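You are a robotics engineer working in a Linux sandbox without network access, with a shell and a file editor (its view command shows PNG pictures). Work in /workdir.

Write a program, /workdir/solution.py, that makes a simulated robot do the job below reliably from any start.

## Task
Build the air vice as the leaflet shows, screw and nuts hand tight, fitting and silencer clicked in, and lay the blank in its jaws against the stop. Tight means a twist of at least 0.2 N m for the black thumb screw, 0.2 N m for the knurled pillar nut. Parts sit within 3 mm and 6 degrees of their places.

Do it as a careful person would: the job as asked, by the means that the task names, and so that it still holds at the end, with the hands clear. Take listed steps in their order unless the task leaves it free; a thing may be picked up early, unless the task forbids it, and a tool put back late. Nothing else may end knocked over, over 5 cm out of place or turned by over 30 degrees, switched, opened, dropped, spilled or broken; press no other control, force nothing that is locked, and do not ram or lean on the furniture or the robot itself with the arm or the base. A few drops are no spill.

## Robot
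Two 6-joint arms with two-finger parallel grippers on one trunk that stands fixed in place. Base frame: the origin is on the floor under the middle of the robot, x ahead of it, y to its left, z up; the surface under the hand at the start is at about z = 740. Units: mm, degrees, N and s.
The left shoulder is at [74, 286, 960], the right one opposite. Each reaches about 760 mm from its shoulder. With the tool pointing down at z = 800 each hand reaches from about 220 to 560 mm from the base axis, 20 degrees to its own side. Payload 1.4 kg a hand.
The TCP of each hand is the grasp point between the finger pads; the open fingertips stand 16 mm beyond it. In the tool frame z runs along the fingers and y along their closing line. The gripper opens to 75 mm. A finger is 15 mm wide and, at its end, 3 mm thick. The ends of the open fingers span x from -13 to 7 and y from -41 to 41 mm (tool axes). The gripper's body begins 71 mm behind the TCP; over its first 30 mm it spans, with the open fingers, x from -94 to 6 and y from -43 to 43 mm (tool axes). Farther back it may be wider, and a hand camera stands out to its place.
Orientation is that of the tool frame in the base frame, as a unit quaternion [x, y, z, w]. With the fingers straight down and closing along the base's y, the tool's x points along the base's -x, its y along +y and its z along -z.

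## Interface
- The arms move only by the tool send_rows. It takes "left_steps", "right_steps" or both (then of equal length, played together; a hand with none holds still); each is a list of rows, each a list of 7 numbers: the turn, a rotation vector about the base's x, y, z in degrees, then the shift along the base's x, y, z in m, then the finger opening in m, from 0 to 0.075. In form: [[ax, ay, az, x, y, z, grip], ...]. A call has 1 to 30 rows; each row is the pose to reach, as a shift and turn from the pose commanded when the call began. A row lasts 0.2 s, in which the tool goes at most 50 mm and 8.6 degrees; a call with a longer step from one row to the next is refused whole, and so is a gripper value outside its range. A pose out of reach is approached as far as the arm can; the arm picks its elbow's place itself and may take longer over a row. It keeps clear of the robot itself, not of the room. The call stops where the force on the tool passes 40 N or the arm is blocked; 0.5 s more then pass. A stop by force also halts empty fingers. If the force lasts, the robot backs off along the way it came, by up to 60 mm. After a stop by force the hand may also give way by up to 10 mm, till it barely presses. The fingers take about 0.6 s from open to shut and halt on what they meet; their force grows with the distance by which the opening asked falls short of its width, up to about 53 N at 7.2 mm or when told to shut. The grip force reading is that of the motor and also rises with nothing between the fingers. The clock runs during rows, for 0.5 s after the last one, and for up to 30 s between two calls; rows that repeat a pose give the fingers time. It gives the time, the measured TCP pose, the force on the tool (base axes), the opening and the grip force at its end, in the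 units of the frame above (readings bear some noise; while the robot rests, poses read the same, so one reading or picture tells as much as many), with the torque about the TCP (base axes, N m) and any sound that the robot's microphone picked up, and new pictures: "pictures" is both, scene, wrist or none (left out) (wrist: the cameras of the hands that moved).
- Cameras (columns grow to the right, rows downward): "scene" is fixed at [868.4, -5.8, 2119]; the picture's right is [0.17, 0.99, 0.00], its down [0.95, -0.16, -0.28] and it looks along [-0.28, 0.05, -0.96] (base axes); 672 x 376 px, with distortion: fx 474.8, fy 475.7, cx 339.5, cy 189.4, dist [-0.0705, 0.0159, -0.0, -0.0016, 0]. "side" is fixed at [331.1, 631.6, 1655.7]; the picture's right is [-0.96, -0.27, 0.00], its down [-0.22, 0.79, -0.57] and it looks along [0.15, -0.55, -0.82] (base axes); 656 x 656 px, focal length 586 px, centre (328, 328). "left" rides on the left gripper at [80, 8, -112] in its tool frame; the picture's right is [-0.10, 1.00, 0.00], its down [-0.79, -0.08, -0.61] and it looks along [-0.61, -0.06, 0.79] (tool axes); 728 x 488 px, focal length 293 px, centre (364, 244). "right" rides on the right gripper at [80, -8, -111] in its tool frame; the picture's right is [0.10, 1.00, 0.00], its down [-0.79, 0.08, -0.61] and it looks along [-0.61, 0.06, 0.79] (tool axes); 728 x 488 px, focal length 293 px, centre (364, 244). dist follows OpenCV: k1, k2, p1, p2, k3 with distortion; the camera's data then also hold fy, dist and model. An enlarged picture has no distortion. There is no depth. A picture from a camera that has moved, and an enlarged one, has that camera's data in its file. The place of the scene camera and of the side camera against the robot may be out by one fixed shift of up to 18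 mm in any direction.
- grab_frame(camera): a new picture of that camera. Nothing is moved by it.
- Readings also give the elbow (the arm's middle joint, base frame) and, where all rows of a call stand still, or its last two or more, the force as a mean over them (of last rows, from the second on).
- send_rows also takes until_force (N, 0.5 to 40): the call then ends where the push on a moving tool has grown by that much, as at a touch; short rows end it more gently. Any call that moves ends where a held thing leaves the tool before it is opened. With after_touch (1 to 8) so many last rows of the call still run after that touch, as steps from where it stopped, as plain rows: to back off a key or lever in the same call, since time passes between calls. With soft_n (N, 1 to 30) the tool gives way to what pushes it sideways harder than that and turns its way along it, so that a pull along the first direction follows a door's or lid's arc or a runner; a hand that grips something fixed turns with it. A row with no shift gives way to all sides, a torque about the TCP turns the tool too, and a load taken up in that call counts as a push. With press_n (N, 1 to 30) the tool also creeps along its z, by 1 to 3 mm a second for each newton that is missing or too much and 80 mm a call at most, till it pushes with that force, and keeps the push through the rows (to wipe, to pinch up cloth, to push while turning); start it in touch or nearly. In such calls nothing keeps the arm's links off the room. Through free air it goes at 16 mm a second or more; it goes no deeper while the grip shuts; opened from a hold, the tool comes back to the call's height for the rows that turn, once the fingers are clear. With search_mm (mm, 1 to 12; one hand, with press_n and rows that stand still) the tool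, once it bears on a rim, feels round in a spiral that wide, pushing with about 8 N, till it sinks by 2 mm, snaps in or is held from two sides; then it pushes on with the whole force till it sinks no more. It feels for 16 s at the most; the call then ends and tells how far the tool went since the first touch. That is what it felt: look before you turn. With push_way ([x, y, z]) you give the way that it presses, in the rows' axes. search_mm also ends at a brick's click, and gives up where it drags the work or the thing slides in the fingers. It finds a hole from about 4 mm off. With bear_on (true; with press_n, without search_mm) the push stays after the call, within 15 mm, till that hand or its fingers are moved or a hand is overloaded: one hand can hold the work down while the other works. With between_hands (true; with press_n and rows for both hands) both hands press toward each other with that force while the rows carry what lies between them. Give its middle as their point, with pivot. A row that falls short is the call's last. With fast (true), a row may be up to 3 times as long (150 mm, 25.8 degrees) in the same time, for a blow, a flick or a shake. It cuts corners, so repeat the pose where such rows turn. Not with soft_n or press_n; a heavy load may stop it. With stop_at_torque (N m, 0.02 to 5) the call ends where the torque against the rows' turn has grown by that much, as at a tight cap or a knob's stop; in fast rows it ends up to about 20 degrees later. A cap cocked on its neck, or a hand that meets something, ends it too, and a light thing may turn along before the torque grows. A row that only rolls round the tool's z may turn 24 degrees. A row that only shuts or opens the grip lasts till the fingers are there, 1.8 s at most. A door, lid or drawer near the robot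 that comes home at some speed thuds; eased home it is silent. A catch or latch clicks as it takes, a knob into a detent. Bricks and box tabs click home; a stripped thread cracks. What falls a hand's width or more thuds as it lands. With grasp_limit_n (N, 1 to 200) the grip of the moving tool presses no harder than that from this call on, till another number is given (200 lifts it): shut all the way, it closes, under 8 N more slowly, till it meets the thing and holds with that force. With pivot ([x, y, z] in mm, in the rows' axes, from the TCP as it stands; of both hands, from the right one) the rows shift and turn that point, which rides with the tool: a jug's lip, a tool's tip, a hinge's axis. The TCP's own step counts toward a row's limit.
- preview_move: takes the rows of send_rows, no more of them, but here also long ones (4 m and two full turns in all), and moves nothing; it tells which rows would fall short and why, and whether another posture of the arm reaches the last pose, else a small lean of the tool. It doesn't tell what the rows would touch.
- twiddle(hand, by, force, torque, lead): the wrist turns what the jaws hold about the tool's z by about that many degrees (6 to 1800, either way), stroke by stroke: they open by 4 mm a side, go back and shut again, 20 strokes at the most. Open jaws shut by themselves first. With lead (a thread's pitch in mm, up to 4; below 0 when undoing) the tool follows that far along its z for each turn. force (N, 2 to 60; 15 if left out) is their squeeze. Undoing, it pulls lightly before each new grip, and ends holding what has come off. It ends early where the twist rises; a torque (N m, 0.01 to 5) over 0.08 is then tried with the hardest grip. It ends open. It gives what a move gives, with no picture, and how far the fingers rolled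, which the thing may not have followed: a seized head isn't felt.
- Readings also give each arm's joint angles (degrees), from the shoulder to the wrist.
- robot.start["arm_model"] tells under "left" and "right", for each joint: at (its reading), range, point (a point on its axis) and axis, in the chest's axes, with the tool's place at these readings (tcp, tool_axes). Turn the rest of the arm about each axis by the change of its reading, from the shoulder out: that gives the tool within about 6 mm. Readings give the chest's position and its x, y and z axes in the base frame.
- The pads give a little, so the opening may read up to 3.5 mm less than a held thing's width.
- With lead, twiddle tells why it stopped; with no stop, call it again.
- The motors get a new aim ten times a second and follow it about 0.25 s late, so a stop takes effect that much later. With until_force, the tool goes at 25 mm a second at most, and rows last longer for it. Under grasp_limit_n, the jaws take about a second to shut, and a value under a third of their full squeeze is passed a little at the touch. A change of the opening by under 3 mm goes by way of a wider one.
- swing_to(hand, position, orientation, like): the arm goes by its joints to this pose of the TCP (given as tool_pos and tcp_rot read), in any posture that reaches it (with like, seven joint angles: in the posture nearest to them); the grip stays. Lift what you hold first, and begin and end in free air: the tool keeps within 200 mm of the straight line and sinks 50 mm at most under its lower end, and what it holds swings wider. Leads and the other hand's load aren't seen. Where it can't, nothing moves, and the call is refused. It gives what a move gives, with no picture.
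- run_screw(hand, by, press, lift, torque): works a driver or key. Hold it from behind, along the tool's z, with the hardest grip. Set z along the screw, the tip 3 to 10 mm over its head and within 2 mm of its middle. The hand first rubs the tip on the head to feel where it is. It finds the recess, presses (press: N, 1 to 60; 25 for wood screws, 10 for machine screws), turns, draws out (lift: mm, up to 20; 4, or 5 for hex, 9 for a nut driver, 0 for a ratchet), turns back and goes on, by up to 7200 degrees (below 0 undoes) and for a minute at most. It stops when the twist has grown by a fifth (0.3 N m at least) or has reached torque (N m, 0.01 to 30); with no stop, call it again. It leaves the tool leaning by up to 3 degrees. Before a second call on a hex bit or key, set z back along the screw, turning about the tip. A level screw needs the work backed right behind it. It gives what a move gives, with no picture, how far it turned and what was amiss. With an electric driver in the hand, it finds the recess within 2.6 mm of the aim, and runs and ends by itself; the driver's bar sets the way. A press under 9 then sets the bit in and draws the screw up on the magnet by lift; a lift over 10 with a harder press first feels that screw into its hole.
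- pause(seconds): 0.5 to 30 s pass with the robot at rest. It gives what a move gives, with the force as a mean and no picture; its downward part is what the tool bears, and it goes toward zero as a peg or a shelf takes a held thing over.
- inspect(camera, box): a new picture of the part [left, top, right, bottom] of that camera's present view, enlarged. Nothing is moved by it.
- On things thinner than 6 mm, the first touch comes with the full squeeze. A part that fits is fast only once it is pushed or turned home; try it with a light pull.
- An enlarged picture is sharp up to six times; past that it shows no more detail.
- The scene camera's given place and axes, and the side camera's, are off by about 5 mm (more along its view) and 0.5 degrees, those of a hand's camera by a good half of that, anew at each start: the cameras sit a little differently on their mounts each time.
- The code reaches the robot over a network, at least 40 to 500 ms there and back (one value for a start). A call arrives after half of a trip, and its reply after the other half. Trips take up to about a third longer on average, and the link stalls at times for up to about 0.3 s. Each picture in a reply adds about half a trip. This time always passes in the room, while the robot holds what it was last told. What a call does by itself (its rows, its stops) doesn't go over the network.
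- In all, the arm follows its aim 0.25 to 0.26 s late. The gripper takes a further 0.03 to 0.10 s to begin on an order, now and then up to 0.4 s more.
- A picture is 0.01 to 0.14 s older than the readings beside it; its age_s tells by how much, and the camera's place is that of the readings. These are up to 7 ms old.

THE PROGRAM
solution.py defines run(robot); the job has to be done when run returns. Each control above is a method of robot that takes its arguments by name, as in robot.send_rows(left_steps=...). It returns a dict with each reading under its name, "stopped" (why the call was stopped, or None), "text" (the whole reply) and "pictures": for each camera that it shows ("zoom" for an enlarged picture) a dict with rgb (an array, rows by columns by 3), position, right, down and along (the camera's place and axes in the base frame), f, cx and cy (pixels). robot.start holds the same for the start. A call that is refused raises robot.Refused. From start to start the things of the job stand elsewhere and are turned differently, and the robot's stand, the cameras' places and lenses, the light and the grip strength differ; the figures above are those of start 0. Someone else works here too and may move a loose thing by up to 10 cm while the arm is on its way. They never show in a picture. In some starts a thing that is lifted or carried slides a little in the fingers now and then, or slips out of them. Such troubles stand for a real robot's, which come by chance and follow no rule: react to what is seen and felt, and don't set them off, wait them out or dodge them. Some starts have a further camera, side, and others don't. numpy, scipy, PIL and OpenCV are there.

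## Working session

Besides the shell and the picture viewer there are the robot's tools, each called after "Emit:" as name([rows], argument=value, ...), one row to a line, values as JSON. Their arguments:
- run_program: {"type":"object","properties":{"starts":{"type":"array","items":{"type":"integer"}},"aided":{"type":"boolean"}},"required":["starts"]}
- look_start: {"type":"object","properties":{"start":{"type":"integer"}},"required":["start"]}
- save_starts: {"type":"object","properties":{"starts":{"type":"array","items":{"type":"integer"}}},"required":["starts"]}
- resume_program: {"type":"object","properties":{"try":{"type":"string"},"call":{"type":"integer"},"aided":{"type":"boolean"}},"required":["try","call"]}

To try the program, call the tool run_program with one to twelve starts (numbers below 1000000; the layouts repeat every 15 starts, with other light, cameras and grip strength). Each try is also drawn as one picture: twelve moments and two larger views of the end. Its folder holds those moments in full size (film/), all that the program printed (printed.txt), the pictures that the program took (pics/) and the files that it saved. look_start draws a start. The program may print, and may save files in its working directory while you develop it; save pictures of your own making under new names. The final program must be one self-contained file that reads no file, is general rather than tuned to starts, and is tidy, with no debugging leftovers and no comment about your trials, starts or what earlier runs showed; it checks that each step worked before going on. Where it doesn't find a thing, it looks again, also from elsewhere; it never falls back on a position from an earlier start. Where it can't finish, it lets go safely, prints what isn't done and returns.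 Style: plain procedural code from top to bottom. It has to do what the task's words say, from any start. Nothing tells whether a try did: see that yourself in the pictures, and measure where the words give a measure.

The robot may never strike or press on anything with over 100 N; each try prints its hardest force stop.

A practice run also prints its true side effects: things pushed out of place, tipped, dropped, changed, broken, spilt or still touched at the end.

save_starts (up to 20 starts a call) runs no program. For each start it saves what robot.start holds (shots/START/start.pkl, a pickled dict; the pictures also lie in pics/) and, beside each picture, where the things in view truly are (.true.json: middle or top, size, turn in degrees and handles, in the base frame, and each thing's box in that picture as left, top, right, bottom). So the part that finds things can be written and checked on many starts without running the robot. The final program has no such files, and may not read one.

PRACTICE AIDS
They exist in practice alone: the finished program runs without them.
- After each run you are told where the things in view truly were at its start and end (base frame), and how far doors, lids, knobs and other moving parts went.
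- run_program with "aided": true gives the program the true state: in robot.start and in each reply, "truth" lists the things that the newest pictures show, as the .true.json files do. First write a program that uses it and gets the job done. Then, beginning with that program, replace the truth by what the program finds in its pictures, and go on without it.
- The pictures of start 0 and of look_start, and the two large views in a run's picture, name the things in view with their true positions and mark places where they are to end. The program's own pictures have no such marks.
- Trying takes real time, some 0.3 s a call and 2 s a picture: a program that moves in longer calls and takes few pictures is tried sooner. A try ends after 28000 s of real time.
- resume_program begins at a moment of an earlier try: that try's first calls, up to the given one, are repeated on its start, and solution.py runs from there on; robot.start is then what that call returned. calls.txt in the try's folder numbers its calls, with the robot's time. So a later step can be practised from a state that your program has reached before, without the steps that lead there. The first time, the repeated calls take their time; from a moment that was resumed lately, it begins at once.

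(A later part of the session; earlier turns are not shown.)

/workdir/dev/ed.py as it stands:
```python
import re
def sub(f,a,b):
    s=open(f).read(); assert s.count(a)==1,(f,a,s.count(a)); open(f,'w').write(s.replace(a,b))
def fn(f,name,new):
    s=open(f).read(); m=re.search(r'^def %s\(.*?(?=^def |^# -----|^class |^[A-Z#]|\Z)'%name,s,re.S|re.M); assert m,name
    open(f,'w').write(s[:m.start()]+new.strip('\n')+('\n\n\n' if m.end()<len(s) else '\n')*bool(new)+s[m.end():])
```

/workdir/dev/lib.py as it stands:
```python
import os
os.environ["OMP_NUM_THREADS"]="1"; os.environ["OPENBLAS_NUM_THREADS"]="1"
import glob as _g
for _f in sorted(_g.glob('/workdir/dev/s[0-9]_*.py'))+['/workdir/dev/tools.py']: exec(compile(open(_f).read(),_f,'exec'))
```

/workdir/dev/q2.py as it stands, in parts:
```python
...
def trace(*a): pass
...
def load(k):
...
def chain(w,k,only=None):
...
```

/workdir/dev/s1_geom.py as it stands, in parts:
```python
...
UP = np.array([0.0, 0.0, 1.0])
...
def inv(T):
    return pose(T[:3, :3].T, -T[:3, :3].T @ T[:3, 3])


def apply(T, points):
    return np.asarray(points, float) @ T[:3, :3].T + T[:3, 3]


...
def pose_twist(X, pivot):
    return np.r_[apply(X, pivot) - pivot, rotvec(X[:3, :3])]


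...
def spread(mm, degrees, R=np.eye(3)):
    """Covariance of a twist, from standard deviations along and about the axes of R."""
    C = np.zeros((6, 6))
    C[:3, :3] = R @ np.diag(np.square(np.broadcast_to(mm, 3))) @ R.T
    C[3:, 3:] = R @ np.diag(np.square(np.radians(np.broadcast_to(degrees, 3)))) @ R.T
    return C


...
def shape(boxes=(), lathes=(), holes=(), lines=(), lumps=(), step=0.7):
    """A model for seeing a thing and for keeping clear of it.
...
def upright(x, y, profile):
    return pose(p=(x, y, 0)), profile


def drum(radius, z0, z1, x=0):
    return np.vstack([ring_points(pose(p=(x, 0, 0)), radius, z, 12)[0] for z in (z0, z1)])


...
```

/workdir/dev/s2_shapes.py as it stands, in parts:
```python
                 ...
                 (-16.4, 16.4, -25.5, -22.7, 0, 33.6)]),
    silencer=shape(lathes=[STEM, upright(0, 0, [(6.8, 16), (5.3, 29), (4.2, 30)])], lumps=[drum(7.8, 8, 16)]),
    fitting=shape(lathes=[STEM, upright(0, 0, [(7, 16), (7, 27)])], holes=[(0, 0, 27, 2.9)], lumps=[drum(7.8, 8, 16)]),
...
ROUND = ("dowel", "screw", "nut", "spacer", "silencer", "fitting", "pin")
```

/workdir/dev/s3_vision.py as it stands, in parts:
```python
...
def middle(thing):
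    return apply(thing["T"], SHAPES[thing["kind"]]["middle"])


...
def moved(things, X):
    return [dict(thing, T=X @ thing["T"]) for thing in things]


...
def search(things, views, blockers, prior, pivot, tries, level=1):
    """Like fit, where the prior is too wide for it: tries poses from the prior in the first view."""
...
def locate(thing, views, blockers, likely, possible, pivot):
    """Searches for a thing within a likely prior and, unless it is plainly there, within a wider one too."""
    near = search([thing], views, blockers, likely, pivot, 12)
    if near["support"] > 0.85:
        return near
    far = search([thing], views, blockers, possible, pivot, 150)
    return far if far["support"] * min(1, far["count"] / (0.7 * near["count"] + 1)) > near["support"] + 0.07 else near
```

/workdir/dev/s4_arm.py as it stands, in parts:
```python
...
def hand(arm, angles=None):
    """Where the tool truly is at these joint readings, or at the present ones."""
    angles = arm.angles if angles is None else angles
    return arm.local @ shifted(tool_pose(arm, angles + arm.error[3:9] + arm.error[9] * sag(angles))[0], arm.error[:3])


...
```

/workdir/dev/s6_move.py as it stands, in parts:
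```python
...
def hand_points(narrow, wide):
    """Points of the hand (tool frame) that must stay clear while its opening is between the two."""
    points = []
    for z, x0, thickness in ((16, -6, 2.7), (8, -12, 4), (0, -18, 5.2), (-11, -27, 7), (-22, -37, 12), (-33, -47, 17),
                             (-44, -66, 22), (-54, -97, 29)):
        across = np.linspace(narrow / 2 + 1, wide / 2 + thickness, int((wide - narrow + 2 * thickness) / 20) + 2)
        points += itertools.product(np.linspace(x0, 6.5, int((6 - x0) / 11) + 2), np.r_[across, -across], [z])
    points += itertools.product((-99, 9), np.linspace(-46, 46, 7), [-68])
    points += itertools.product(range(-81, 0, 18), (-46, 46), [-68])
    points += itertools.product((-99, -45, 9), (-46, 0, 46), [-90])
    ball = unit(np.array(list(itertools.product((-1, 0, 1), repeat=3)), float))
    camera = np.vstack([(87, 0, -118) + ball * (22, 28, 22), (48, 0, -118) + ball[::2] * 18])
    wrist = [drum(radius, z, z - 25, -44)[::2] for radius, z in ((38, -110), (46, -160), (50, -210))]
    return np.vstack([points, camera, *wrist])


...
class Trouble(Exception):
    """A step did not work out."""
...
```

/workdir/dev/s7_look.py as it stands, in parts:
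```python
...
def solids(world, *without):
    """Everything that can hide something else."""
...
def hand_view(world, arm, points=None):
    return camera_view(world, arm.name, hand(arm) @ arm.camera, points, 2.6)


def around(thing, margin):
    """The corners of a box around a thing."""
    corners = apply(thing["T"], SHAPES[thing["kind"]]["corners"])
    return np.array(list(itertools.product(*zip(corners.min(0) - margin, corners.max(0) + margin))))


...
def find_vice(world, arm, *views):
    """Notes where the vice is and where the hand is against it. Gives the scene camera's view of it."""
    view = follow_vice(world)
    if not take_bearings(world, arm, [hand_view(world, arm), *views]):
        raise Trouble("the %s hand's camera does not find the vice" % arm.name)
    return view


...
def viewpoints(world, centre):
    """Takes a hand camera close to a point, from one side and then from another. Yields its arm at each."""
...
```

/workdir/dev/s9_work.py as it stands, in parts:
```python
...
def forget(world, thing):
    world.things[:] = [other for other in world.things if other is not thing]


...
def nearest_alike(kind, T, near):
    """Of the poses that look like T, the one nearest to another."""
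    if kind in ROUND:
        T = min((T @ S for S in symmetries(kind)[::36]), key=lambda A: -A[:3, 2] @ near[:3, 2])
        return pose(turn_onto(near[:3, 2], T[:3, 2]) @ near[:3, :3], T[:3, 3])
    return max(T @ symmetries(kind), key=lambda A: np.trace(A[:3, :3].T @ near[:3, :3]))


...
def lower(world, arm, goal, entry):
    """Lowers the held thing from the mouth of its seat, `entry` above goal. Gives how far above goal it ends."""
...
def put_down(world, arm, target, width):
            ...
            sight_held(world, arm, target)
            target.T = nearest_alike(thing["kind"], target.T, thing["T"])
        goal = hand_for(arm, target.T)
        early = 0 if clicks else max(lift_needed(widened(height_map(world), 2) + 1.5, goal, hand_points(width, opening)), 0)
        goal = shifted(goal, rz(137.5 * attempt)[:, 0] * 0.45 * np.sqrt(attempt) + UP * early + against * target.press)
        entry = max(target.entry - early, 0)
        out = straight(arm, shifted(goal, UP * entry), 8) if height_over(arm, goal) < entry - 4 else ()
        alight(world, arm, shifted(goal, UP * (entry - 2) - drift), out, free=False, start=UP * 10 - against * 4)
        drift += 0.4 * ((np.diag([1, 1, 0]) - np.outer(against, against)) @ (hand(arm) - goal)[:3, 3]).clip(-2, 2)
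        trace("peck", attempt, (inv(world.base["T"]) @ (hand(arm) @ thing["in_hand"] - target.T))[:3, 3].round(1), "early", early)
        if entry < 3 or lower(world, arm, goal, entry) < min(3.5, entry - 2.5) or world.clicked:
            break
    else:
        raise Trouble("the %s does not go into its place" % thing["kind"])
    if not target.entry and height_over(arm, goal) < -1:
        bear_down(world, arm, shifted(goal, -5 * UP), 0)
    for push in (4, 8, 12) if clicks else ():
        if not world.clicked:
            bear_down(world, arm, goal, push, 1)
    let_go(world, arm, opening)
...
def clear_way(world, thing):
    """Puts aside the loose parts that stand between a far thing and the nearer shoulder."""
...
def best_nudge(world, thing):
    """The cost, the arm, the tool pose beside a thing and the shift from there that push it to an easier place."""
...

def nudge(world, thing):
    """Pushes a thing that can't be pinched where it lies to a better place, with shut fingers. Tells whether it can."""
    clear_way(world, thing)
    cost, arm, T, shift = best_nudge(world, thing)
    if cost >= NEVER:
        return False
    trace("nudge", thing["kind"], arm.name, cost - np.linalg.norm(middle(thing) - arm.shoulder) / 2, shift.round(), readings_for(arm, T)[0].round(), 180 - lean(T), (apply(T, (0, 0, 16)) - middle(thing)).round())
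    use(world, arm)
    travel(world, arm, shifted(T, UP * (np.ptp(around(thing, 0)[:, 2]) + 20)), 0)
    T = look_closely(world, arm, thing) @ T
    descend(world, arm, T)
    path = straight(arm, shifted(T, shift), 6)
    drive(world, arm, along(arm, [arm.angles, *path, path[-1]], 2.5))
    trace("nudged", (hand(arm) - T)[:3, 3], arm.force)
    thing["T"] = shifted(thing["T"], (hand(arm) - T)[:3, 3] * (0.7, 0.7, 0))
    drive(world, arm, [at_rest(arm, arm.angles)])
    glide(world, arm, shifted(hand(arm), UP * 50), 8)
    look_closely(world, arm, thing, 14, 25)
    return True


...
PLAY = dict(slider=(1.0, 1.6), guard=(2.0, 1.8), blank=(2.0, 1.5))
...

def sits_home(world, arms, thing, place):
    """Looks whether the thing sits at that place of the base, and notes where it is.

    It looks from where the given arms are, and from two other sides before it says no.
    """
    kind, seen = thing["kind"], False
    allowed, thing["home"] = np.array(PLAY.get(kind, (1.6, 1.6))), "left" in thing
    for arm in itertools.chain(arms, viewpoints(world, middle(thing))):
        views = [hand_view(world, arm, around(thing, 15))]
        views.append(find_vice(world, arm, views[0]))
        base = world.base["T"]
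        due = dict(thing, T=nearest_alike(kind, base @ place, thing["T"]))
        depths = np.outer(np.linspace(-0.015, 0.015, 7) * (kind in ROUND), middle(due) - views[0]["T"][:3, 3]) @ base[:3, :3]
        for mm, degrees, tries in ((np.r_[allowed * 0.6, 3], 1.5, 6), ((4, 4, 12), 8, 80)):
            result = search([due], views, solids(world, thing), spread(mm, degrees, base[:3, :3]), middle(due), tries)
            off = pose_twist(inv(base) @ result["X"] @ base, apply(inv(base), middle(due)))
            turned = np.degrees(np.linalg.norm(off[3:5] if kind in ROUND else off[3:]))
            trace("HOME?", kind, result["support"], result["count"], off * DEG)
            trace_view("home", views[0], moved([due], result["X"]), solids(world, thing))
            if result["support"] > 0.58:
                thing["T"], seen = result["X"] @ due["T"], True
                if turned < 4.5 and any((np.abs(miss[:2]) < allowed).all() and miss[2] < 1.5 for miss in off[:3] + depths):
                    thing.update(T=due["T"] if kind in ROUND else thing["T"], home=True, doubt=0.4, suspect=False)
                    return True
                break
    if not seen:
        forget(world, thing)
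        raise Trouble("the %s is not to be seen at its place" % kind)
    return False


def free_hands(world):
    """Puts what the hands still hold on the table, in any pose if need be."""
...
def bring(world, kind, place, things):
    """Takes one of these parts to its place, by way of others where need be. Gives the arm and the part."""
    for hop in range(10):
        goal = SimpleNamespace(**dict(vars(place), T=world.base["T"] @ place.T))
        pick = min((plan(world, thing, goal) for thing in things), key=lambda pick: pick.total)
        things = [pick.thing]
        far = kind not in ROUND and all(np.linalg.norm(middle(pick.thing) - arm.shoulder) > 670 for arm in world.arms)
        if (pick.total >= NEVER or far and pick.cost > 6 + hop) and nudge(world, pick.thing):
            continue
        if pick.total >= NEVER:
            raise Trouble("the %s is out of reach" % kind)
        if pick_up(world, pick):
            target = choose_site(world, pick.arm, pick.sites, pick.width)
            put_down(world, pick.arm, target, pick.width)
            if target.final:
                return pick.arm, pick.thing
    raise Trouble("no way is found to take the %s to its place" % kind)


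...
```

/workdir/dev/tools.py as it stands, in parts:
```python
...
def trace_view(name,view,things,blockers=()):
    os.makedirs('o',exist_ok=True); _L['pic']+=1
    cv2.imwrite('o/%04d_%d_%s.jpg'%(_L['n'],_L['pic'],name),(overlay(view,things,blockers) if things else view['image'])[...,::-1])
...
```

```bash
cd /workdir; W=130 dev/G 046_start26 105 216 bear alight vice bearings height | cut -c1-140 | head -70; W=130 dev/G 046_start26 510 552 bear vice bearings height| head -30;  W=130 dev/G 046_start26 763 812 bear vice bearings height alight| head -30
```

```text
105 HOME? fixed 0.87 513 [0.13 0.6 0.37 0.05 0.04 0.03]
105 DONE fixed
105 plan screw right pick 0.00 direct 0.00 0.00 via 1000.00 tilt 0.40 J3 90.51
110 closely screw 0.75 168 [-1.15 -3.22 -1.62 -1.2 1.03 -0.4]
112 gripped 25.60 [-0.42 -0.52 -0.29 0.13 0. -0.01]
113 site True 0.00 [376. 13. 759.] gap 9
114 STOPPED stopped in row 11 (right hand): the held thing left the tool; the commanded pose is now the measured one
114 TROUBLE stopped in row 11 (right hand): the held thing left the tool; the commanded pose is now the measured one
130 group base 0.88 0 [0.16 -0.02 0. 0. 0. -0.02]
130 group rack 0.97 0 [-0.09 -0.02 0. 0. 0. 0.02]
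130 gone nut 0.32 [345. -444. 759.]
135 examine ['screw', 'nut'] [357. -419. 758.] nut 0.81 [345. -420. 752.] 79.27
142 examine ['screw'] [601. 541. 758.] screw 0.24 [623. 535. 771.] 29.63
149 examine ['screw'] [253. -441. 782.] screw 0.25 [235. -425. 795.] 64.34
153 examine ['screw'] [349. -736. 758.] screw 0.27 [377. -758. 749.] 88.65
157 examine ['screw'] [294. -302. 798.] screw 0.26 [274. -277. 818.] 16.39
161 examine ['screw'] [359. -374. 758.] screw 0.39 [357. -399. 768.] 77.01
168 examine ['screw'] [668. 540. 758.] screw 0.41 [670. 533. 781.] 50.73
175 examine ['screw'] [368. -451. 758.] screw 0.29 [365. -440. 782.] 165.61
179 HOME? screw 0.21 175 [-0.37 0.42 -3.3 -1.44 0.23 0.]
179 HOME? screw 0.27 191 [-1.73 -2.82 -10.07 23.71 3.72 -3.81]
183 HOME? screw 0.21 174 [-0.23 -0.81 4.62 -1.44 -0.76 0.]
183 HOME? screw 0.31 165 [-7.49 -13.72 -4.28 -17.34 2.75 1.69]
183 TROUBLE the screw is not to be seen at its place
199 group base 0.88 0 [-0.01 0.08 -0. 0. 0. -0.03]
199 group rack 0.98 0 [-0.04 -0. 0. 0. 0. 0.]
204 examine ['screw'] [368. -434. 758.] screw 0.73 [364. -421. 752.] 79.56
204 plan screw right pick 0.78 direct 0.59 0.00 via 1000.00 tilt 34.61 J3 77.25
206 closely screw 0.72 166 [-0.17 2.18 -0.64 -0.72 0.7 0.68]
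208 gripped 25.60 [-0.01 0.58 -0.55 -0.16 -0.22 -0.02]
209 site True 0.59 [376. 12. 759.] gap 9
214 held screw 0.87 246 [-0.04 -0.11 0.49 0.03 0.01 -0.07]
215 peck 0 [-0.9 -0.5 34.2] early 0
510 DONE nut
510 plan nut right pick 2.55 direct 2000.00 0.00 via 9.97 tilt 34.62 J3 122.21
510 plan nut right pick 6.74 direct 0.71 0.00 via 4.36 tilt 37.46 J3 103.69
511 alight [1.6 0.4 -1. -0. -0.4 -0.2] J3 103 True
512 closely nut 0.70 184 [0.19 -1.18 -4.18 -5.17 3.84 7.06]
513 alight [1.8 -0.9 8.7 -1. 0.1 0.4] J3 108 False
513 TROUBLE the fingers have landed on something beside the nut
529 group base 0.89 0 [0.02 0. 0. 0. -0. -0.05]
529 group rack 0.98 0 [-0.49 -0.05 -0. 0. -0. -0.02]
529 gone nut 0.24 [346. -418. 751.]
531 alight [1.9 -1.2 -0.4 -0.3 -0.4 -0.1] J3 96 True
533 alight [-1.6 0.4 -0. -0.2 0. -0.1] J3 129 True
534 examine ['nut'] [359. -393. 758.] nut 0.64 [363. -408. 749.] 96.16
534 plan nut right pick 2.62 direct 2000.00 0.00 via 9.97 tilt 34.57 J3 122.47
534 plan nut right pick 0.95 direct 1.13 0.00 via 1000.00 tilt 41.16 J3 133.27
535 alight [0.1 1.6 -0.6 0.3 0.1 0.1] J3 130 True
536 closely nut 0.81 189 [2.32 0.31 -0.26 4.62 4.41 1.15]
537 alight [0.1 0.5 0.5 0.2 -0.2 0.1] J3 132 False
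538 gripped 24.60 [0.18 0.39 -0.78 -0.26 0.21 0.11]
539 site True 1.16 [324. -117. 785.] gap 9
541 alight [-1.3 1.3 -2.2 1.1 0. -0.5] J3 89 True
544 held nut 0.84 213 [-1.36 0.09 0.27 0.03 -1. 0.04]
545 alight [-0.1 -0.1 -0.6 0.2 -0.1 -0.2] J3 87 False
545 peck 0 [0. -0.1 3.2] early 0
551 HOME? nut 0.83 221 [0.12 0.09 0.17 0.28 0.25 0.02]
551 stroke right 220 tilt 0.00 43 7.50
552 alight [-0.2 -1.4 0.9 -0.5 0.5 0.2] J3 99 True
763 HOME? silencer 0.75 140 [-0.97 0.68 1.06 -0.04 2.96 0.01]
763 DONE silencer
763 plan fitting right rough pick 5.36 direct 2000.00 0.00 via 11.97 tilt 7.23 J3 148.48
765 closely fitting 0.00 0 [0. 0. 0. 0. 0. 0.]
765 TROUBLE the fitting is not where it was
781 group base 0.88 0 [0.15 0.05 0. 0. -0. 0.01]
781 group rack 0.98 0 [0.02 -0.05 0. 0. -0. 0.02]
786 examine ['fitting'] [192. -362. 748.] fitting 0.82 [188. -366. 743.] 89.30
786 plan fitting right rough pick 9.24 direct 2000.00 0.00 via 11.99 tilt 16.10 J3 155.62
788 closely fitting 0.90 113 [4.47 0.75 -0.7 -4.06 -1.48 -0.07]
790 gripped 12.80 [1.07 0.65 -3.6 -0.22 -0.15 -0.11]
791 site False 11.84 [522. -177. 748.] gap 9
794 held fitting 0.94 139 [4.8 -0.36 -0.51 -0.96 -11.1 -0.79]
795 peck 0 [-0.3 -0.3 -0.9] early 0
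797 plan fitting right pick 1.35 direct 0.47 0.00 via 1000.00 tilt 50.00 J3 88.85
799 closely fitting 0.95 126 [-3.42 1.75 -1.96 0.06 2.61 -0.21]
801 gripped 12.50 [-2.27 -1.42 -0.57 0.05 -0.48 -0.18]
802 site True 0.46 [377. -214. 796.] gap 9
806 held fitting 0.94 98 [-1.37 0.02 1.17 -0.44 1.37 -0.29]
807 peck 0 [-0.2 0.1 6.1] early 0
808 TEXT heard: snap
```

```bash
cd /workdir/dev; python3 - <<'E'
from lib import *
import lib
obs,held=pickle.load(open('/tmp/sil.pkl','rb'))
old=SHAPES['silencer']
def f(r1,z1,r2,z2,r3,z3): return shape(lathes=[STEM, upright(0, 0, [(r1,z1), (r2,z2), (r3,z3)])], lumps=[drum(7.8, 8, 16)])
news=[f(6.87,16,5.2,30,4.1,31),f(6.87,16,5.2,30.1,4.06,31.3),f(6.9,16,5.2,30.5,4,31.9)]
seen=set();A=[]
for run,n,v,th,s,T in held:
    if (run,n-12) in seen: seen.add((run,n)); continue
    seen.add((run,n))
    out=[]
    for S in (old,*news):
        SHAPES['silencer']=S
        r=search([th],[v],s,spread((4, 0.8, 4), (1.5, 5, 1.5), T[:3, :3]), apply(T, PAD),100)
        out+= [(r['support'],np.linalg.norm((r['X']@th['T']-v['T'])[:3,3])-np.linalg.norm((th['T']-v['T'])[:3,3]))]
    print(run,n,np.array(out).T.ravel()); A.append(out)
print(np.mean(A,0).T)
E
```

```text
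040_start30 918 [ 0.86  0.94  0.92  0.84 -5.38 -7.94 -7.45 -6.27]
040_start30 938 [ 0.82  0.85  0.82  0.79 -9.6  -4.   -5.93 -6.61]
040_start36 829 [ 0.68  0.83  0.8   0.73 -5.83 -1.7  -0.48  2.16]
040_start39 760 [ 0.74  0.89  0.87  0.74 -4.17 -0.7   0.49  3.18]
041_start38 681 [ 0.63  0.87  0.85  0.8  -8.93 -1.93 -0.7  -0.2 ]
041_start41 581 [ 0.55  0.62  0.65  0.67 -2.98 -0.15 -0.17  0.83]
041_start41 630 [ 0.75  0.83  0.85  0.84 -0.31  0.71  0.95  1.9 ]
041_start45 790 [0.97 0.98 0.99 0.99 2.7  2.09 1.89 2.07]
041_start49 1001 [ 0.67  0.82  0.81  0.72 -0.24  3.87  5.36  7.98]
046_start16 944 [ 0.75  0.91  0.91  0.86 -1.06  2.62  3.85  6.44]
046_start19 1021 [ 0.69  0.78  0.84  0.88 -1.51  3.2   4.01  6.53]
046_start19 1133 [ 0.72  0.84  0.82  0.77 -9.46 -6.58 -5.17 -2.1 ]
046_start25 805 [ 0.73  0.86  0.86  0.82 -2.42 -2.52 -1.31  1.06]
046_start25 821 [0.66 0.83 0.82 0.77 1.69 4.7  6.12 8.38]
046_start26 741 [ 0.66  0.72  0.77  0.77 -3.19 -0.7  -0.54  0.47]
[[ 0.72  0.84  0.84  0.8 ]
 [-3.38 -0.6   0.06  1.72]]
```

```bash
cd /workdir/dev; python3 - <<'E'
import re,glob,numpy as np,collections
np.set_printoptions(precision=1,suppress=True,linewidth=200)
D=collections.defaultdict(list)
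for f in glob.glob('../runs/04[016]_*/log.txt'):
    L=open(f).read().split('\n')
    for i,l in enumerate(L[:-1]):
        m=re.match(r'\[(\d+) .*?\] HOME\? (\w+) (\S+) (\d+) \[(.*?)\]',l)
        if m:
            ok='DONE' in L[i+1] or 'stroke' in L[i+1]; v=np.array(m[5].split(),float)
            if ok: D[m[2]].append(np.r_[float(m[3])*10,v])
            elif float(m[3])>.58: print(f[8:19],m[1],m[2],m[3],v)
for k,v in D.items(): v=np.array(v); print(k,len(v),'min',v.min(0),'max',v.max(0))
E
```

```text
041_start45 883 blank 0.94 [ 0.   3.7 -0.6  0.   0.1  0.1]
041_start45 887 blank 0.93 [-0.   2.7  0.4 -0.9  0.2  0.2]
041_start45 891 blank 0.94 [ 0.3  3.4 -0.6 -0.1 -0.3 -0.1]
041_start45 907 blank 0.92 [-0.1  2.5 -0.6  0.   0.1  0.1]
041_start45 911 blank 0.96 [ 0.2  2.2 -0.6 -0.1 -0.3 -0.1]
041_start45 915 blank 0.93 [-0.1  1.7  0.3 -0.8  0.2  0.1]
041_start45 932 blank 0.93 [-0.2  2.8 -0.7  0.1  0.1  0. ]
041_start45 936 blank 0.93 [-0.5  2.1  0.2 -1.  -0.8 -0.7]
041_start45 940 blank 0.91 [ 0.4  2.1 -0.8 -0.2 -0.3 -0. ]
041_start45 972 blank 0.95 [-0.9  2.4 -0.2 -0.8 -0.3 -0.1]
041_start45 976 blank 0.95 [-1.   2.3  0.  -0.8  0.2  0.3]
041_start45 992 blank 0.93 [ 0.6  3.2 -0.7 -0.   0.1 -0. ]
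041_start45 996 blank 0.90 [ 1.3  2.4 -0.8 -0.2 -0.3 -0.1]
041_start45 1000 blank 0.96 [-0.2  2.7 -0.3 -0.2  0.3  0. ]
041_start45 1016 blank 0.92 [ 0.8  3.9 -0.5  0.1  0.2 -0.1]
041_start45 1020 blank 0.94 [ 0.5  3.4  0.1 -0.8  0.1 -0.2]
041_start45 1024 blank 0.92 [ 1.5  3.4 -0.8 -0.3 -0.3 -0.3]
041_start45 1041 blank 0.93 [-0.   3.7 -0.6  0.1  0.1 -0. ]
041_start45 1045 blank 0.96 [ 0.1  3.5 -0.3 -0.8 -0.3 -0.4]
041_start45 1049 blank 0.93 [-0.   2.7  0.5 -1.   0.3  0.1]
041_start45 1079 blank 0.91 [ 0.7  2.1 -0.7 -0.4 -0.3 -0. ]
041_start45 1083 blank 0.96 [-0.7  2.3 -0.5 -0.1  0.4  0.2]
041_start45 1102 blank 0.92 [-1.   2.8 -0.7  0.   0.1  0.3]
041_start45 1106 blank 0.95 [-0.9  2.4 -0.2 -0.8 -0.3  0. ]
041_start45 1110 blank 0.95 [-1.1  2.2  0.  -0.8  0.2  0.4]
041_start45 1126 blank 0.92 [ 0.5  3.8 -0.6  0.1  0.2  0.1]
041_start45 1130 blank 0.95 [ 0.9  3.6 -0.6 -0.1 -0.3 -0.1]
041_start45 1134 blank 0.85 [ 0.5  3.2  0.1 -0.8  0.3  0.2]
041_start45 1150 blank 0.95 [ 0.1  2.9 -0.6  0.   0.2  0. ]
041_start45 1154 blank 0.91 [ 0.8  2.4 -0.8 -0.3 -0.3 -0.1]
046_start16 895 soft 0.79 [-0.2 -2.9  1.8 -0.6  0.2 -0.1]
046_start16 1025 blank 0.89 [ 0.3  2.3  0.4 -0.8 -0.1  1.5]
046_start16 1029 blank 0.91 [ 0.3  2.3  0.2 -0.9 -0.2  1.5]
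046_start16 1033 blank 0.96 [ 1.1  2.6 -0.7 -0.  -0.5  1.5]
041_start38 196 slider 0.85 [-2.2  0.1  0.5 -0.1  0.   0.2]
041_start38 200 slider 0.86 [-2.4  0.1  0.2 -0.3 -0.   0.1]
041_start38 204 slider 0.89 [-1.9 -0.   0.9 -0.3  0.1  0.3]
041_start38 758 blank 0.94 [-0.6  1.6 -0.9 -0.  -0.   0.1]
046_start26 299 slider 0.91 [ 1.6  0.3  0.2 -0.   0.1  0.2]
046_start26 306 slider 0.86 [ 1.6  0.3  0.8 -0.4 -0.1  0.2]
046_start26 310 slider 0.89 [1.9 0.2 0.1 0.1 0.1 0.1]
046_start26 705 soft 0.90 [-0.4 -2.1  2.1 -1.  -0.1 -0.5]
046_start25 761 soft 0.94 [ 0.6 -2.5  2.1 -0.9  0.1  0.2]
046_start25 812 silencer 0.63 [ 1.5  0.1  0.5 -0.5  0.8 -0. ]
041_start41 182 slider 0.84 [-1.7 -0.5 -1.5 -0.4  0.1  0. ]
040_start39 715 soft 0.92 [-0.1 -1.6  1.9 -1.1 -0.2  0.5]
040_start39 840 blank 0.93 [-0.4  2.2 -0.2 -1.  -0.2 -0. ]
040_start39 844 blank 0.97 [-1.1  2.2 -1.3 -0.4  0.7  0.4]
040_start39 848 blank 0.82 [-0.6  2.2  0.2  0.1  0.1  0.3]
040_start36 241 slider 0.86 [-2.5  0.3  0.4 -0.1 -0.   0.4]
040_start36 245 slider 0.89 [-2.3  0.4  0.5 -0.1  0.2  0.3]
040_start36 249 slider 0.85 [-2.8  0.2  0.2 -0.   0.1  0.3]
040_start36 268 slider 0.81 [-3.   0.2  0.3  0.  -0.1  0.2]
040_start36 272 slider 0.83 [-3.1  0.2  0.1  0.  -0.1  0.1]
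040_start36 276 slider 0.84 [-3.   0.1  0.2 -0.   0.   0.2]
040_start36 939 blank 0.95 [-0.3  2.5 -0.2 -0.8 -0.2 -0.2]
040_start36 943 blank 0.98 [-1.5  2.5 -1.9  0.2  0.7  0.1]
040_start36 947 blank 0.92 [ 0.6  2.4 -0.9 -0.3 -0.3 -0.1]
040_start36 963 blank 0.95 [ 0.7  2.8 -0.2 -0.9 -0.2 -0.3]
040_start36 967 blank 0.98 [-0.5  2.9 -1.8  0.1  0.8 -0. ]
040_start36 971 blank 0.91 [ 1.7  2.8 -1.  -0.2 -0.4 -0.2]
046_start19 875 soft 0.86 [-8.9 -5.5  1.4 -0.3  0.2  0.2]
046_start19 879 soft 0.82 [-8.5 -4.9  0.9 -0.2  0.2  0.3]
041_start49 985 guard 0.86 [-2.   0.1 -0.  -0.1 -0.6  0.2]
dowel 24 min [ 7.6 -1.4 -0.4 -2.  -0.8 -0.9 -0.1] max [9.6 0.7 0.8 0.5 0.6 0.7 0. ]
fixed 12 min [ 8.7 -0.8 -0.5 -0.   0.  -0.  -0.1] max [9.4 0.7 1.  0.4 0.1 0.1 0.1]
screw 11 min [ 6.  -0.7 -0.3 -2.5 -1.  -0.2 -0.1] max [ 8.3  1.1  1.6 -0.2  0.8  1.3  0. ]
slider 11 min [ 8.  -0.9 -0.4 -0.2 -0.3 -0.  -0.2] max [9.  0.3 0.5 0.7 0.1 0.2 0.2]
keeper 22 min [ 8.6 -0.6 -0.6 -0.7 -1.2 -0.7 -1.3] max [ 9.7  0.6  1.4  0.4 -0.1  0.5  0.5]
cylinder 11 min [ 7.8 -0.3 -0.9  0.3  0.  -0.  -0.2] max [9.2 0.8 0.6 0.8 0.6 0.6 0.3]
nut 44 min [ 6.7 -0.5 -0.2 -0.5 -0.9 -0.4 -0.1] max [9.9 0.8 1.3 0.7 0.3 0.8 0. ]
soft 22 min [ 7.6 -1.3 -1.2 -5.2 -0.5 -3.1 -0.3] max [9.8 1.  1.  1.1 1.3 1.3 2.1]
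guard 11 min [ 6.5 -1.8 -1.6 -1.6 -0.4 -0.5 -0.5] max [9.9 1.6 1.1 0.2 0.3 4.1 1.6]
silencer 10 min [ 6. -1. -1. -1. -3. -1. -0.] max [ 9.   1.3  1.1  1.3 -0.   3.   0. ]
fitting 9 min [ 8.5 -0.9  0.1 -0.4 -0.2 -0.6 -0.3] max [9.6 2.  0.9 1.1 0.5 1.4 0.3]
pin 9 min [ 7.8 -0.8  0.1 -1.1 -0.9 -0.5 -0. ] max [ 9.4  1.1  1.6  0.   0.   0.7 -0. ]
blank 8 min [ 8.7 -1.1 -0.3 -2.1 -1.2 -0.6 -0.6] max [9.6 0.5 1.4 1.  0.2 0.3 0.4]
```

```bash
cd /workdir/dev; cp s*_*.py ../bak/; python3 - <<'E'
from ed import *
sub('s2_shapes.py','[(6.8, 16), (5.3, 29), (4.2, 30)]','[(6.9, 16), (5.2, 30), (4.1, 31.1)]')
fn('s9_work.py','sits_home','''def sits_home(world, arms, thing, place):
    """Looks whether the thing sits at that place of the base, and notes where it is.

    It looks from where the given arms are and, unless the thing is plainly amiss, from two other sides before it says no.
    """
    kind, seen = thing["kind"], False
    allowed, thing["home"] = np.array([*PLAY.get(kind, (1.6, 1.6)), 2.3]), "left" in thing
    for arm in itertools.chain(arms, viewpoints(world, middle(thing))):
        views = [hand_view(world, arm, around(thing, 15))]
        views.append(find_vice(world, arm, views[0]))
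        base = world.base["T"]
        due = dict(thing, T=nearest_alike(kind, base @ place, thing["T"]))
        result = locate(due, views, solids(world, thing), spread(allowed * (0.6, 0.6, 1.3), 1.5, base[:3, :3]),
                        spread((4, 4, 12), 8, base[:3, :3]), middle(due))
        off = pose_twist(inv(base) @ result["X"] @ base, apply(inv(base), middle(due)))
        depths = np.outer(np.linspace(-0.015, 0.015, 7) * (kind in ROUND), middle(due) - views[0]["T"][:3, 3]) @ base[:3, :3]
        turned = np.degrees(np.linalg.norm(off[3:5] if kind in ROUND else off[3:]))
        amiss = max(turned / 4.5, (np.abs(off[:3] + depths + 0.8 * UP) / allowed).max(1).min())
        trace("HOME?", kind, result["support"], result["count"], off * DEG)
        trace_view("home", views[0], moved([due], result["X"]), solids(world, thing))
        if result["support"] > 0.58:
            thing["T"], seen = result["X"] @ due["T"], True
            if amiss < 1:
                thing.update(T=due["T"] if kind in ROUND else thing["T"], home=True, doubt=0.4, suspect=False)
                return True
            if amiss > 2.5 and result["support"] > 0.75:
                break
    if not seen:
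        forget(world, thing)
        raise Trouble("the %s is not to be seen at its place" % kind)
    return False
''')
sub('s6_move.py','''    points += itertools.product((-99, 9), np.linspace(-46, 46, 7), [-68])
    points += itertools.product(range(-81, 0, 18), (-46, 46), [-68])
    points += itertools.product((-99, -45, 9), (-46, 0, 46), [-90])
''','''    points += itertools.product((-99, 9), np.linspace(-46, 46, 7), (-68, -90))
    points += itertools.product(range(-81, 0, 18), (-46, 46), (-68, -90))
''')
sub('s6_move.py','''[drum(radius, z, z - 25, -44)[::2] for radius''','''[drum(radius, z, z - 25, -44) for radius''')
E
grep -n "def ring_points" -A8 s1_geom.py; cat q2.py
```

```text
119:def ring_points(F, radius, z, count):
120-    a = (np.arange(count) + 0.5) * 2 * np.pi / count
121-    points = np.c_[radius * np.cos(a), radius * np.sin(a), np.full(count, z)]
122-    return apply(F, points), np.c_[-np.sin(a), np.cos(a), 0 * a] @ F[:3, :3].T
123-
124-
125-def box_creases(boxes, step):
126-    """Points and directions along the sharp edges of a union of boxes."""
127-    found = []
from lib import *
def trace(*a): pass
import lib; lib.trace=trace
def load(k):
    if k in (0,8,11,14):
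        n=38 if k==11 else 37
        w=pickle.load(open(f'../runs/031_start{k}/ck/{n}.pkl','rb'))[0]
        D,_=pickle.load(open(f'../runs/031_start{k}/D.pkl','rb'))
        for c,vs in D:
            near=min(w.things,key=lambda t:np.linalg.norm(middle(t)-c)); kind=near['kind'] if k!=8 else 'nut'
            if k==8 or (kind=='silencer' and k!=11):
                if k!=8: forget(w,near)
                t=identify(vs,w.things,[kind],c)
                if k!=8: t['T'][2,3]+=TABLE-around(t,0)[0,2]
                w.things.append(t)
        if k==11:
            t=of_kind(w.things,'fitting')[0]; t['T']=pose(rz(180),(206,-353,TABLE))@resting('fitting',ry(90))
    elif k in (12,13): w=pickle.load(open(sorted(glob.glob(f'../runs/029_start{k}/ck/4?.pkl'))[0],'rb'))[0]
    else:
        things,tb,_=pickle.load(open(f'W{k}.pkl','rb'))
        w=SimpleNamespace(arms=[make_arm('left',1),make_arm('right',-1)],things=things,table=tb,base=things[0])
    w.grasps={}
    for a in w.arms: a.local=np.eye(4); a.failures=[]
    return w
def chain(w,k,only=None):
    out=[]
    for kind,place in STEPS:
        goal=SimpleNamespace(**dict(vars(place),T=w.base['T']@place.T)); things=[t for t in of_kind(w.things,kind) if not t.get('home')]; s=kind+':'; t0=time.time()
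        thing=things[0]
        for hop in range(6) if only is None or kind in only else ():
            p=min((plan(w,t,goal) for t in things),key=lambda p:p.total); thing=p.thing; things=[thing]
            if p.total>=NEVER: s+=' NEVER%s'%middle(thing)[:2].round(); break
            forget(w,thing); p.arm.held=thing; thing['in_hand']=inv(p.T)@thing['T']
            if p.rough: thing['in_hand']=about((nearest_alike(kind,inv(p.G),thing['in_hand'])@inv(thing['in_hand']))[:3,:3],PAD)@thing['in_hand']
            t=choose_site(w,p.arm,p.sites,p.width); H=hand_for(p.arm,t.T); p.arm.held=None; thing['T']=settled(kind,t.T) if kind in ROUND and not t.entry else t.T; w.things.append(thing)
            s+=' %s%s%.0f/%.0f>%.0f'%(p.arm.name[0],'~'*p.rough,p.cost,180-lean(p.T),180-lean(H))+('=%.0f'%t.cost if t.final else '(%.0f)'%lean(t.T))
            if t.final: break
        thing.update(T=shifted(goal.T,-UP*THREAD*(kind in THREADED)),home=True)
        if only is None or kind in only:
            if kind in THREADED: a,poses,op=best_stroke(w,thing); s+=' S%s%d/%.0f'%(a.name[0],len(poses)*5-5,180-lean(poses[0]))
            out.append(s+(' %.0fs'%(time.time()-t0) if time.time()-t0>8 else ''))
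    print(k,'; '.join(out),flush=True)
if __name__=='__main__':
    only=[a for a in sys.argv[1:] if not a.isdigit()] or None
    for k in [int(a) for a in sys.argv[1:] if a.isdigit()]: chain(load(k),k,only)
```

```bash
cd /workdir/dev; python3 - <<'E'
from ed import *
sub('s9_work.py','''        drift += 0.4 * ((np.diag([1, 1, 0]) - np.outer(against, against)) @ (hand(arm) - goal)[:3, 3]).clip(-2, 2)
''','''        miss = (hand(arm) - goal)[:3, 3] * (1, 1, 0)
        drift += 0.4 * (miss - against * (miss @ against)).clip(-2, 2)
''')
sub('s9_work.py','''        if entry < 3 or lower(world, arm, goal, entry) < min(3.5, entry - 2.5) or world.clicked:
''','''        if entry < 3 or np.linalg.norm(miss) < 5 and lower(world, arm, goal, entry) < min(3.5, entry - 2.5) or world.clicked:
''')
sub('s9_work.py','''def nudge(world, thing):
    """Pushes a thing that can't be pinched where it lies to a better place, with shut fingers. Tells whether it can."""
    clear_way(world, thing)
    cost, arm, T, shift = best_nudge(world, thing)
    if cost >= NEVER:
''','''def nudge(world, thing, needed):
    """Pushes a thing to where it is easier to pinch, and farther away only if that is needed. Tells whether it has."""
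    clear_way(world, thing)
    cost, arm, T, shift = best_nudge(world, thing)
    if cost >= NEVER or not needed and shift @ (arm.shoulder - middle(thing)) < 0:
''')
sub('s9_work.py','and nudge(world, pick.thing):','and nudge(world, pick.thing, pick.total >= NEVER):')
E
(python3 q2.py 0 1 2 3 4 5 6 > /tmp/qa.txt 2>&1 &  python3 q2.py 7 8 9 10 11 12 13 14 > /tmp/qb.txt 2>&1; wait); cat /tmp/qa.txt /tmp/qb.txt | cut -c1-900
```

```text
Still running in the background as job /tmp/bash_jobs.1000/4556f06567c0 (pid 9638).
```

```bash
cat /tmp/qa.txt /tmp/qb.txt | python3 -c "
import sys,re
for l in sys.stdin:
    k,rest=l.split(' ',1); out=[]
    for p in rest.strip().split('; '):
        costs=[int(x) for x in re.findall(r'[lr]~?(\d+)/\d+>',p)]+[int(x)//2 for x in re.findall(r'=(\d+)',p)]
        s=re.search(r'S.(\d+)',p)
        if 'NEVER' in p or max(costs+[0])>=6 or (s and int(s[1])<70): out.append(p)
    print(k,'; '.join(out))
"
```

```text
0 keeper: NEVER[714. 102.]; blank: NEVER[730. -61.]
1 nut: l0/45>44=1 Sl50/55 16s
2 
3 keeper: NEVER[746. 542.]
4 keeper: l7/40>40=2 14s; keeper: l~11/50>50(0) l0/20>20=1 12s; nut: l0/40>40=0 Sl60/40 9s; guard: NEVER[737.  59.]
5 keeper: l~12/40>40(0) l1/40>40=2 15s; keeper: l~18/50>50(0) l0/20>20=1 10s; nut: l0/40>40=0 Sl60/40 10s
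6 dowel: r8/55>55(0) l0/0>0=0; blank: NEVER[ 785. -182.]
7 guard: l~8/40>40(0) l0/30>30=2 12s
8 keeper: NEVER[714. 118.] 8s; blank: r~6/50>50(0) l0/10>10=1 9s
9 
10 cylinder: r~8/50>50(0) r1/60>60=11 12s
11 
Traceback 
 
 
 
 
 
 
IndexError: 
```

```bash
cd /workdir; cat devsol.py; cp devsol.py solution.py
```

```text
import sys
sys.path.insert(0,'/workdir/dev')
import lib
from lib import Spy,Cap,LIMIT
def run(robot):
    LIMIT.update(real=4200,troubles=10)
    try: lib.run(Spy(robot))
    except Cap: print('CAPPED')
```

Emit:
run_program(starts=[18,20,37,27])

```text
start 18: the program ran to its end; ended at 2256 s after 842 calls; force stops 0; side effects: none; picture: runs/047_start18/film.png
truly, at the start (base frame, mm): short dowel pin middle [532.0, -175.0, 755.0], turned -56.0 degrees; short dowel pin middle [354.0, -37.0, 755.0], turned 116.0 degrees; fixed jaw middle [409.0, 358.0, 756.0], turned -72.0 degrees; sliding jaw middle [447.0, 444.0, 756.0], turned 93.0 degrees; keeper strip middle [595.0, 374.0, 745.0], turned -93.0 degrees; stepped soft jaw middle [576.0, 478.0, 760.0], turned -55.0 degrees; keeper strip middle [748.0, 539.0, 745.0], turned -7.0 degrees; stepped soft jaw middle [669.0, 547.0, 760.0], turned 45.0 degrees; air cylinder middle [679.0, -104.0, 761.0], turned 123.0 degrees; rod guard middle [544.0, -127.0, 758.0], turned -93.0 degrees; orange tipped stop pin middle [416.0, -133.0, 777.0], turned -88.0 degrees; trial blank middle [710.0, -254.0, 750.0], turned 98.0 degrees; black thumb screw middle [471.0, -296.0, 773.0], turned -8.0 degrees; knurled pillar nut middle [485.0, -40.0, 774.0], turned 21.0 degrees; knurled pillar nut middle [471.0, -96.0, 774.0], turned -88.0 degrees; knurled pillar nut middle [472.0,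 -150.0, 774.0], turned -88.0 degrees
truly, at the end (base frame, mm): short dowel pin middle [509.0, 266.0, 763.0], turned 12.0 degrees; fixed jaw middle [534.0, 261.0, 778.0], turned -90.0 degrees; sliding jaw middle [535.0, 147.0, 778.0], turned -90.0 degrees; keeper strip middle [580.0, 137.0, 773.0], turned -90.0 degrees; stepped soft jaw middle [535.0, 240.0, 782.0], turned -90.0 degrees; keeper strip middle [490.0, 137.0, 773.0], turned 90.0 degrees; stepped soft jaw middle [534.0, 169.0, 782.0], turned 90.0 degrees; air cylinder middle [535.0, 82.0, 783.0], turned -90.0 degrees; rod guard middle [533.0, 110.0, 780.0], turned -90.0 degrees; orange tipped stop pin middle [573.0, 205.0, 781.0], turned -9.0 degrees; trial blank middle [536.0, 205.0, 807.0], turned 0.0 degrees; black thumb screw middle [535.0, 266.0, 785.0], turned 10.0 degrees; knurled pillar nut middle [587.0, 137.0, 797.0], turned 1.0 degrees; knurled pillar nut middle [587.0, 58.0, 797.0], turned -117.0 degrees; knurled pillar nut middle [483.0, 137.0, 797.0], turned -113.0 degrees; knurled pillar nut middle [483.0, 58.0, 797.0], turned -8.0 degrees
The vice is built and the blank is in its jaws.

start 20: the program ran to its end; ended at 2190 s after 849 calls; force stops 0; side effects: none; picture: runs/047_start20/film.png
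truly, at the start (base frame, mm): short dowel pin middle [430.0, -24.0, 755.0], turned 73.0 degrees; short dowel pin middle [385.0, 100.0, 755.0], turned -139.0 degrees; fixed jaw middle [401.0, 222.0, 756.0], turned -30.0 degrees; sliding jaw middle [556.0, 487.0, 756.0], turned 120.0 degrees; keeper strip middle [670.0, 43.0, 745.0], turned -51.0 degrees; stepped soft jaw middle [606.0, 213.0, 760.0], turned -85.0 degrees; keeper strip middle [752.0, 331.0, 745.0], turned 133.0 degrees; stepped soft jaw middle [531.0, 321.0, 760.0], turned 83.0 degrees; air cylinder middle [648.0, -169.0, 761.0], turned 180.0 degrees; rod guard middle [629.0, -426.0, 758.0], turned -123.0 degrees; orange tipped stop pin middle [407.0, -233.0, 777.0], turned -90.0 degrees; trial blank middle [649.0, -308.0, 750.0], turned 99.0 degrees; black thumb screw middle [480.0, -473.0, 773.0], turned 25.0 degrees; knurled pillar nut middle [497.0, -112.0, 758.0], turned -10.0 degrees; knurled pillar nut middle [463.0, -197.0, 774.0], turned -90.0 degrees; knurled pillar nut middle [503.0, -275.0, 758.0], turned 61.0 degrees
truly, at the end (base frame, mm): short dowel pin middle [561.0, 166.0, 763.0], turned 41.0 degrees; fixed jaw middle [535.0, 161.0, 778.0], turned -90.0 degrees; sliding jaw middle [534.0, 47.0, 778.0], turned 90.0 degrees; keeper strip middle [489.0, 37.0, 773.0], turned 90.0 degrees; stepped soft jaw middle [534.0, 68.0, 782.0], turned 90.0 degrees; keeper strip middle [579.0, 37.0, 773.0], turned -90.0 degrees; stepped soft jaw middle [534.0, 140.0, 782.0], turned -90.0 degrees; air cylinder middle [534.0, -18.0, 783.0], turned -90.0 degrees; rod guard middle [533.0, 9.0, 780.0], turned -90.0 degrees; orange tipped stop pin middle [572.0, 105.0, 781.0], turned 11.0 degrees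; trial blank middle [534.0, 104.0, 807.0], turned 0.0 degrees; black thumb screw middle [534.0, 166.0, 785.0], turned 0.0 degrees; knurled pillar nut middle [587.0, 37.0, 797.0], turned -21.0 degrees; knurled pillar nut middle [483.0, -42.0, 797.0], turned 108.0 degrees; knurled pillar nut middle [483.0, 37.0, 797.0], turned 24.0 degrees; knurled pillar nut middle [587.0, -42.0, 797.0], turned -133.0 degrees
While fitting the keeper strip: stopped in row 2 (left hand): the held thing left the tool; the commanded pose is now the measured one.
The vice is built and the blank is in its jaws.

start 37: the program ran to its end; ended at 2385 s after 925 calls; force stops 0; side effects: none; picture: runs/047_start37/film.png
truly, at the start (base frame, mm): short dowel pin middle [375.0, 31.0, 755.0], turned -47.0 degrees; short dowel pin middle [380.0, 75.0, 755.0], turned -31.0 degrees; fixed jaw middle [414.0, 368.0, 756.0], turned -166.0 degrees; sliding jaw middle [416.0, 483.0, 756.0], turned 81.0 degrees; keeper strip middle [678.0, 294.0, 745.0], turned -31.0 degrees; stepped soft jaw middle [591.0, 324.0, 760.0], turned -142.0 degrees; keeper strip middle [646.0, 102.0, 745.0], turned 125.0 degrees; stepped soft jaw middle [565.0, 434.0, 760.0], turned 20.0 degrees; air cylinder middle [599.0, -125.0, 761.0], turned -98.0 degrees; rod guard middle [668.0, 3.0, 758.0], turned -123.0 degrees; orange tipped stop pin middle [407.0, -183.0, 777.0], turned -90.0 degrees; trial blank middle [553.0, -300.0, 750.0], turned 15.0 degrees; black thumb screw middle [517.0, -388.0, 773.0], turned -85.0 degrees; knurled pillar nut middle [463.0, -93.0, 774.0], turned -90.0 degrees; knurled pillar nut middle [463.0, -147.0, 774.0], turned -90.0 degrees; knurled pillar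 nut middle [463.0, -201.0, 774.0], turned -90.0 degrees
truly, at the end (base frame, mm): short dowel pin middle [509.0, 216.0, 763.0], turned -168.0 degrees; short dowel pin middle [561.0, 216.0, 763.0], turned 38.0 degrees; fixed jaw middle [535.0, 211.0, 778.0], turned -90.0 degrees; sliding jaw middle [535.0, 97.0, 778.0], turned 90.0 degrees; keeper strip middle [580.0, 87.0, 773.0], turned -90.0 degrees; stepped soft jaw middle [536.0, 119.0, 782.0], turned 90.0 degrees; keeper strip middle [490.0, 87.0, 773.0], turned 89.0 degrees; stepped soft jaw middle [535.0, 190.0, 782.0], turned -91.0 degrees; air cylinder middle [536.0, 32.0, 783.0], turned -90.0 degrees; rod guard middle [535.0, 56.0, 780.0], turned -90.0 degrees; orange tipped stop pin middle [407.0, -183.0, 777.0], turned -90.0 degrees; trial blank middle [553.0, -300.0, 750.0], turned 15.0 degrees; black thumb screw middle [535.0, 216.0, 785.0], turned -85.0 degrees; knurled pillar nut middle [587.0, 87.0, 797.0], turned -83.0 degrees; knurled pillar nut middle [483.0, 87.0, 797.0], turned 174.0 degrees; knurled pillar nut middle [483.0, 8.0, 797.0], turned -5.0 degrees
While fitting the keeper strip: stopped in row 5 (left hand): the held thing left the tool; the commanded pose is now the measured one.
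While fitting the stop pin: the pin is out of reach.
While fitting the stop pin: the pin is out of reach.
While fitting the stop pin: the pin is out of reach.
While fitting the stop pin: the pin is out of reach.
While fitting the stop pin: the pin is out of reach.
While fitting the stop pin: the pin is out of reach.
While fitting the stop pin: the pin is out of reach.
While fitting the stop pin: the pin is out of reach.
While fitting the stop pin: the pin is out of reach.
Not done: stop pin, blank

start 27: the program ran to its end; ended at 2890 s after 1021 calls; force stops 1, the hardest at 40 N; side effects: none; picture: runs/047_start27/film.png
truly, at the start (base frame, mm): short dowel pin middle [400.0, 61.0, 755.0], turned 158.0 degrees; short dowel pin middle [488.0, 35.0, 755.0], turned -15.0 degrees; fixed jaw middle [467.0, 218.0, 756.0], turned 143.0 degrees; sliding jaw middle [564.0, 458.0, 756.0], turned -68.0 degrees; keeper strip middle [432.0, 430.0, 745.0], turned -67.0 degrees; stepped soft jaw middle [541.0, 317.0, 760.0], turned -1.0 degrees; keeper strip middle [746.0, 103.0, 745.0], turned -14.0 degrees; stepped soft jaw middle [688.0, 296.0, 760.0], turned -150.0 degrees; air cylinder middle [638.0, -175.0, 761.0], turned -77.0 degrees; rod guard middle [753.0, -144.0, 758.0], turned 176.0 degrees; orange tipped stop pin middle [457.0, -183.0, 777.0], turned -90.0 degrees; trial blank middle [620.0, -344.0, 750.0], turned -146.0 degrees; black thumb screw middle [508.0, -393.0, 773.0], turned 143.0 degrees; knurled pillar nut middle [490.0, -36.0, 758.0], turned 152.0 degrees; knurled pillar nut middle [513.0, -147.0, 774.0], turned -90.0 degrees; knurled pillar nut middle [492.0, -193.0, 774.0], turned -171.0 degrees
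truly, at the end (base frame, mm): short dowel pin middle [559.0, 216.0, 763.0], turned -172.0 degrees; short dowel pin middle [611.0, 216.0, 763.0], turned 6.0 degrees; fixed jaw middle [585.0, 211.0, 778.0], turned -90.0 degrees; sliding jaw middle [585.0, 97.0, 778.0], turned -89.0 degrees; keeper strip middle [629.0, 87.0, 773.0], turned -90.0 degrees; stepped soft jaw middle [584.0, 119.0, 782.0], turned 91.0 degrees; keeper strip middle [539.0, 87.0, 773.0], turned 90.0 degrees; stepped soft jaw middle [585.0, 190.0, 782.0], turned -89.0 degrees; air cylinder middle [584.0, 32.0, 783.0], turned -90.0 degrees; rod guard middle [584.0, 59.0, 780.0], turned -90.0 degrees; orange tipped stop pin middle [622.0, 154.0, 781.0], turned -20.0 degrees; trial blank middle [585.0, 154.0, 807.0], turned 180.0 degrees; black thumb screw middle [585.0, 216.0, 785.0], turned -142.0 degrees; knurled pillar nut middle [637.0, 87.0, 797.0], turned 145.0 degrees; knurled pillar nut middle [636.0, 8.0, 797.0], turned -69.0 degrees; knurled pillar nut middle [532.0, 8.0, 797.0], turned -131.0 degrees
While fitting the keeper strip: stopped in row 14 (left hand): the force on the tool passed its limit at 40 N (the readings are from after the stop); the commanded pose is now the measured one.
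While fitting the soft jaw: stopped in row 9 (left hand): the held thing left the tool; the commanded pose is now the measured one.
The vice is built and the blank is in its jaws.
```

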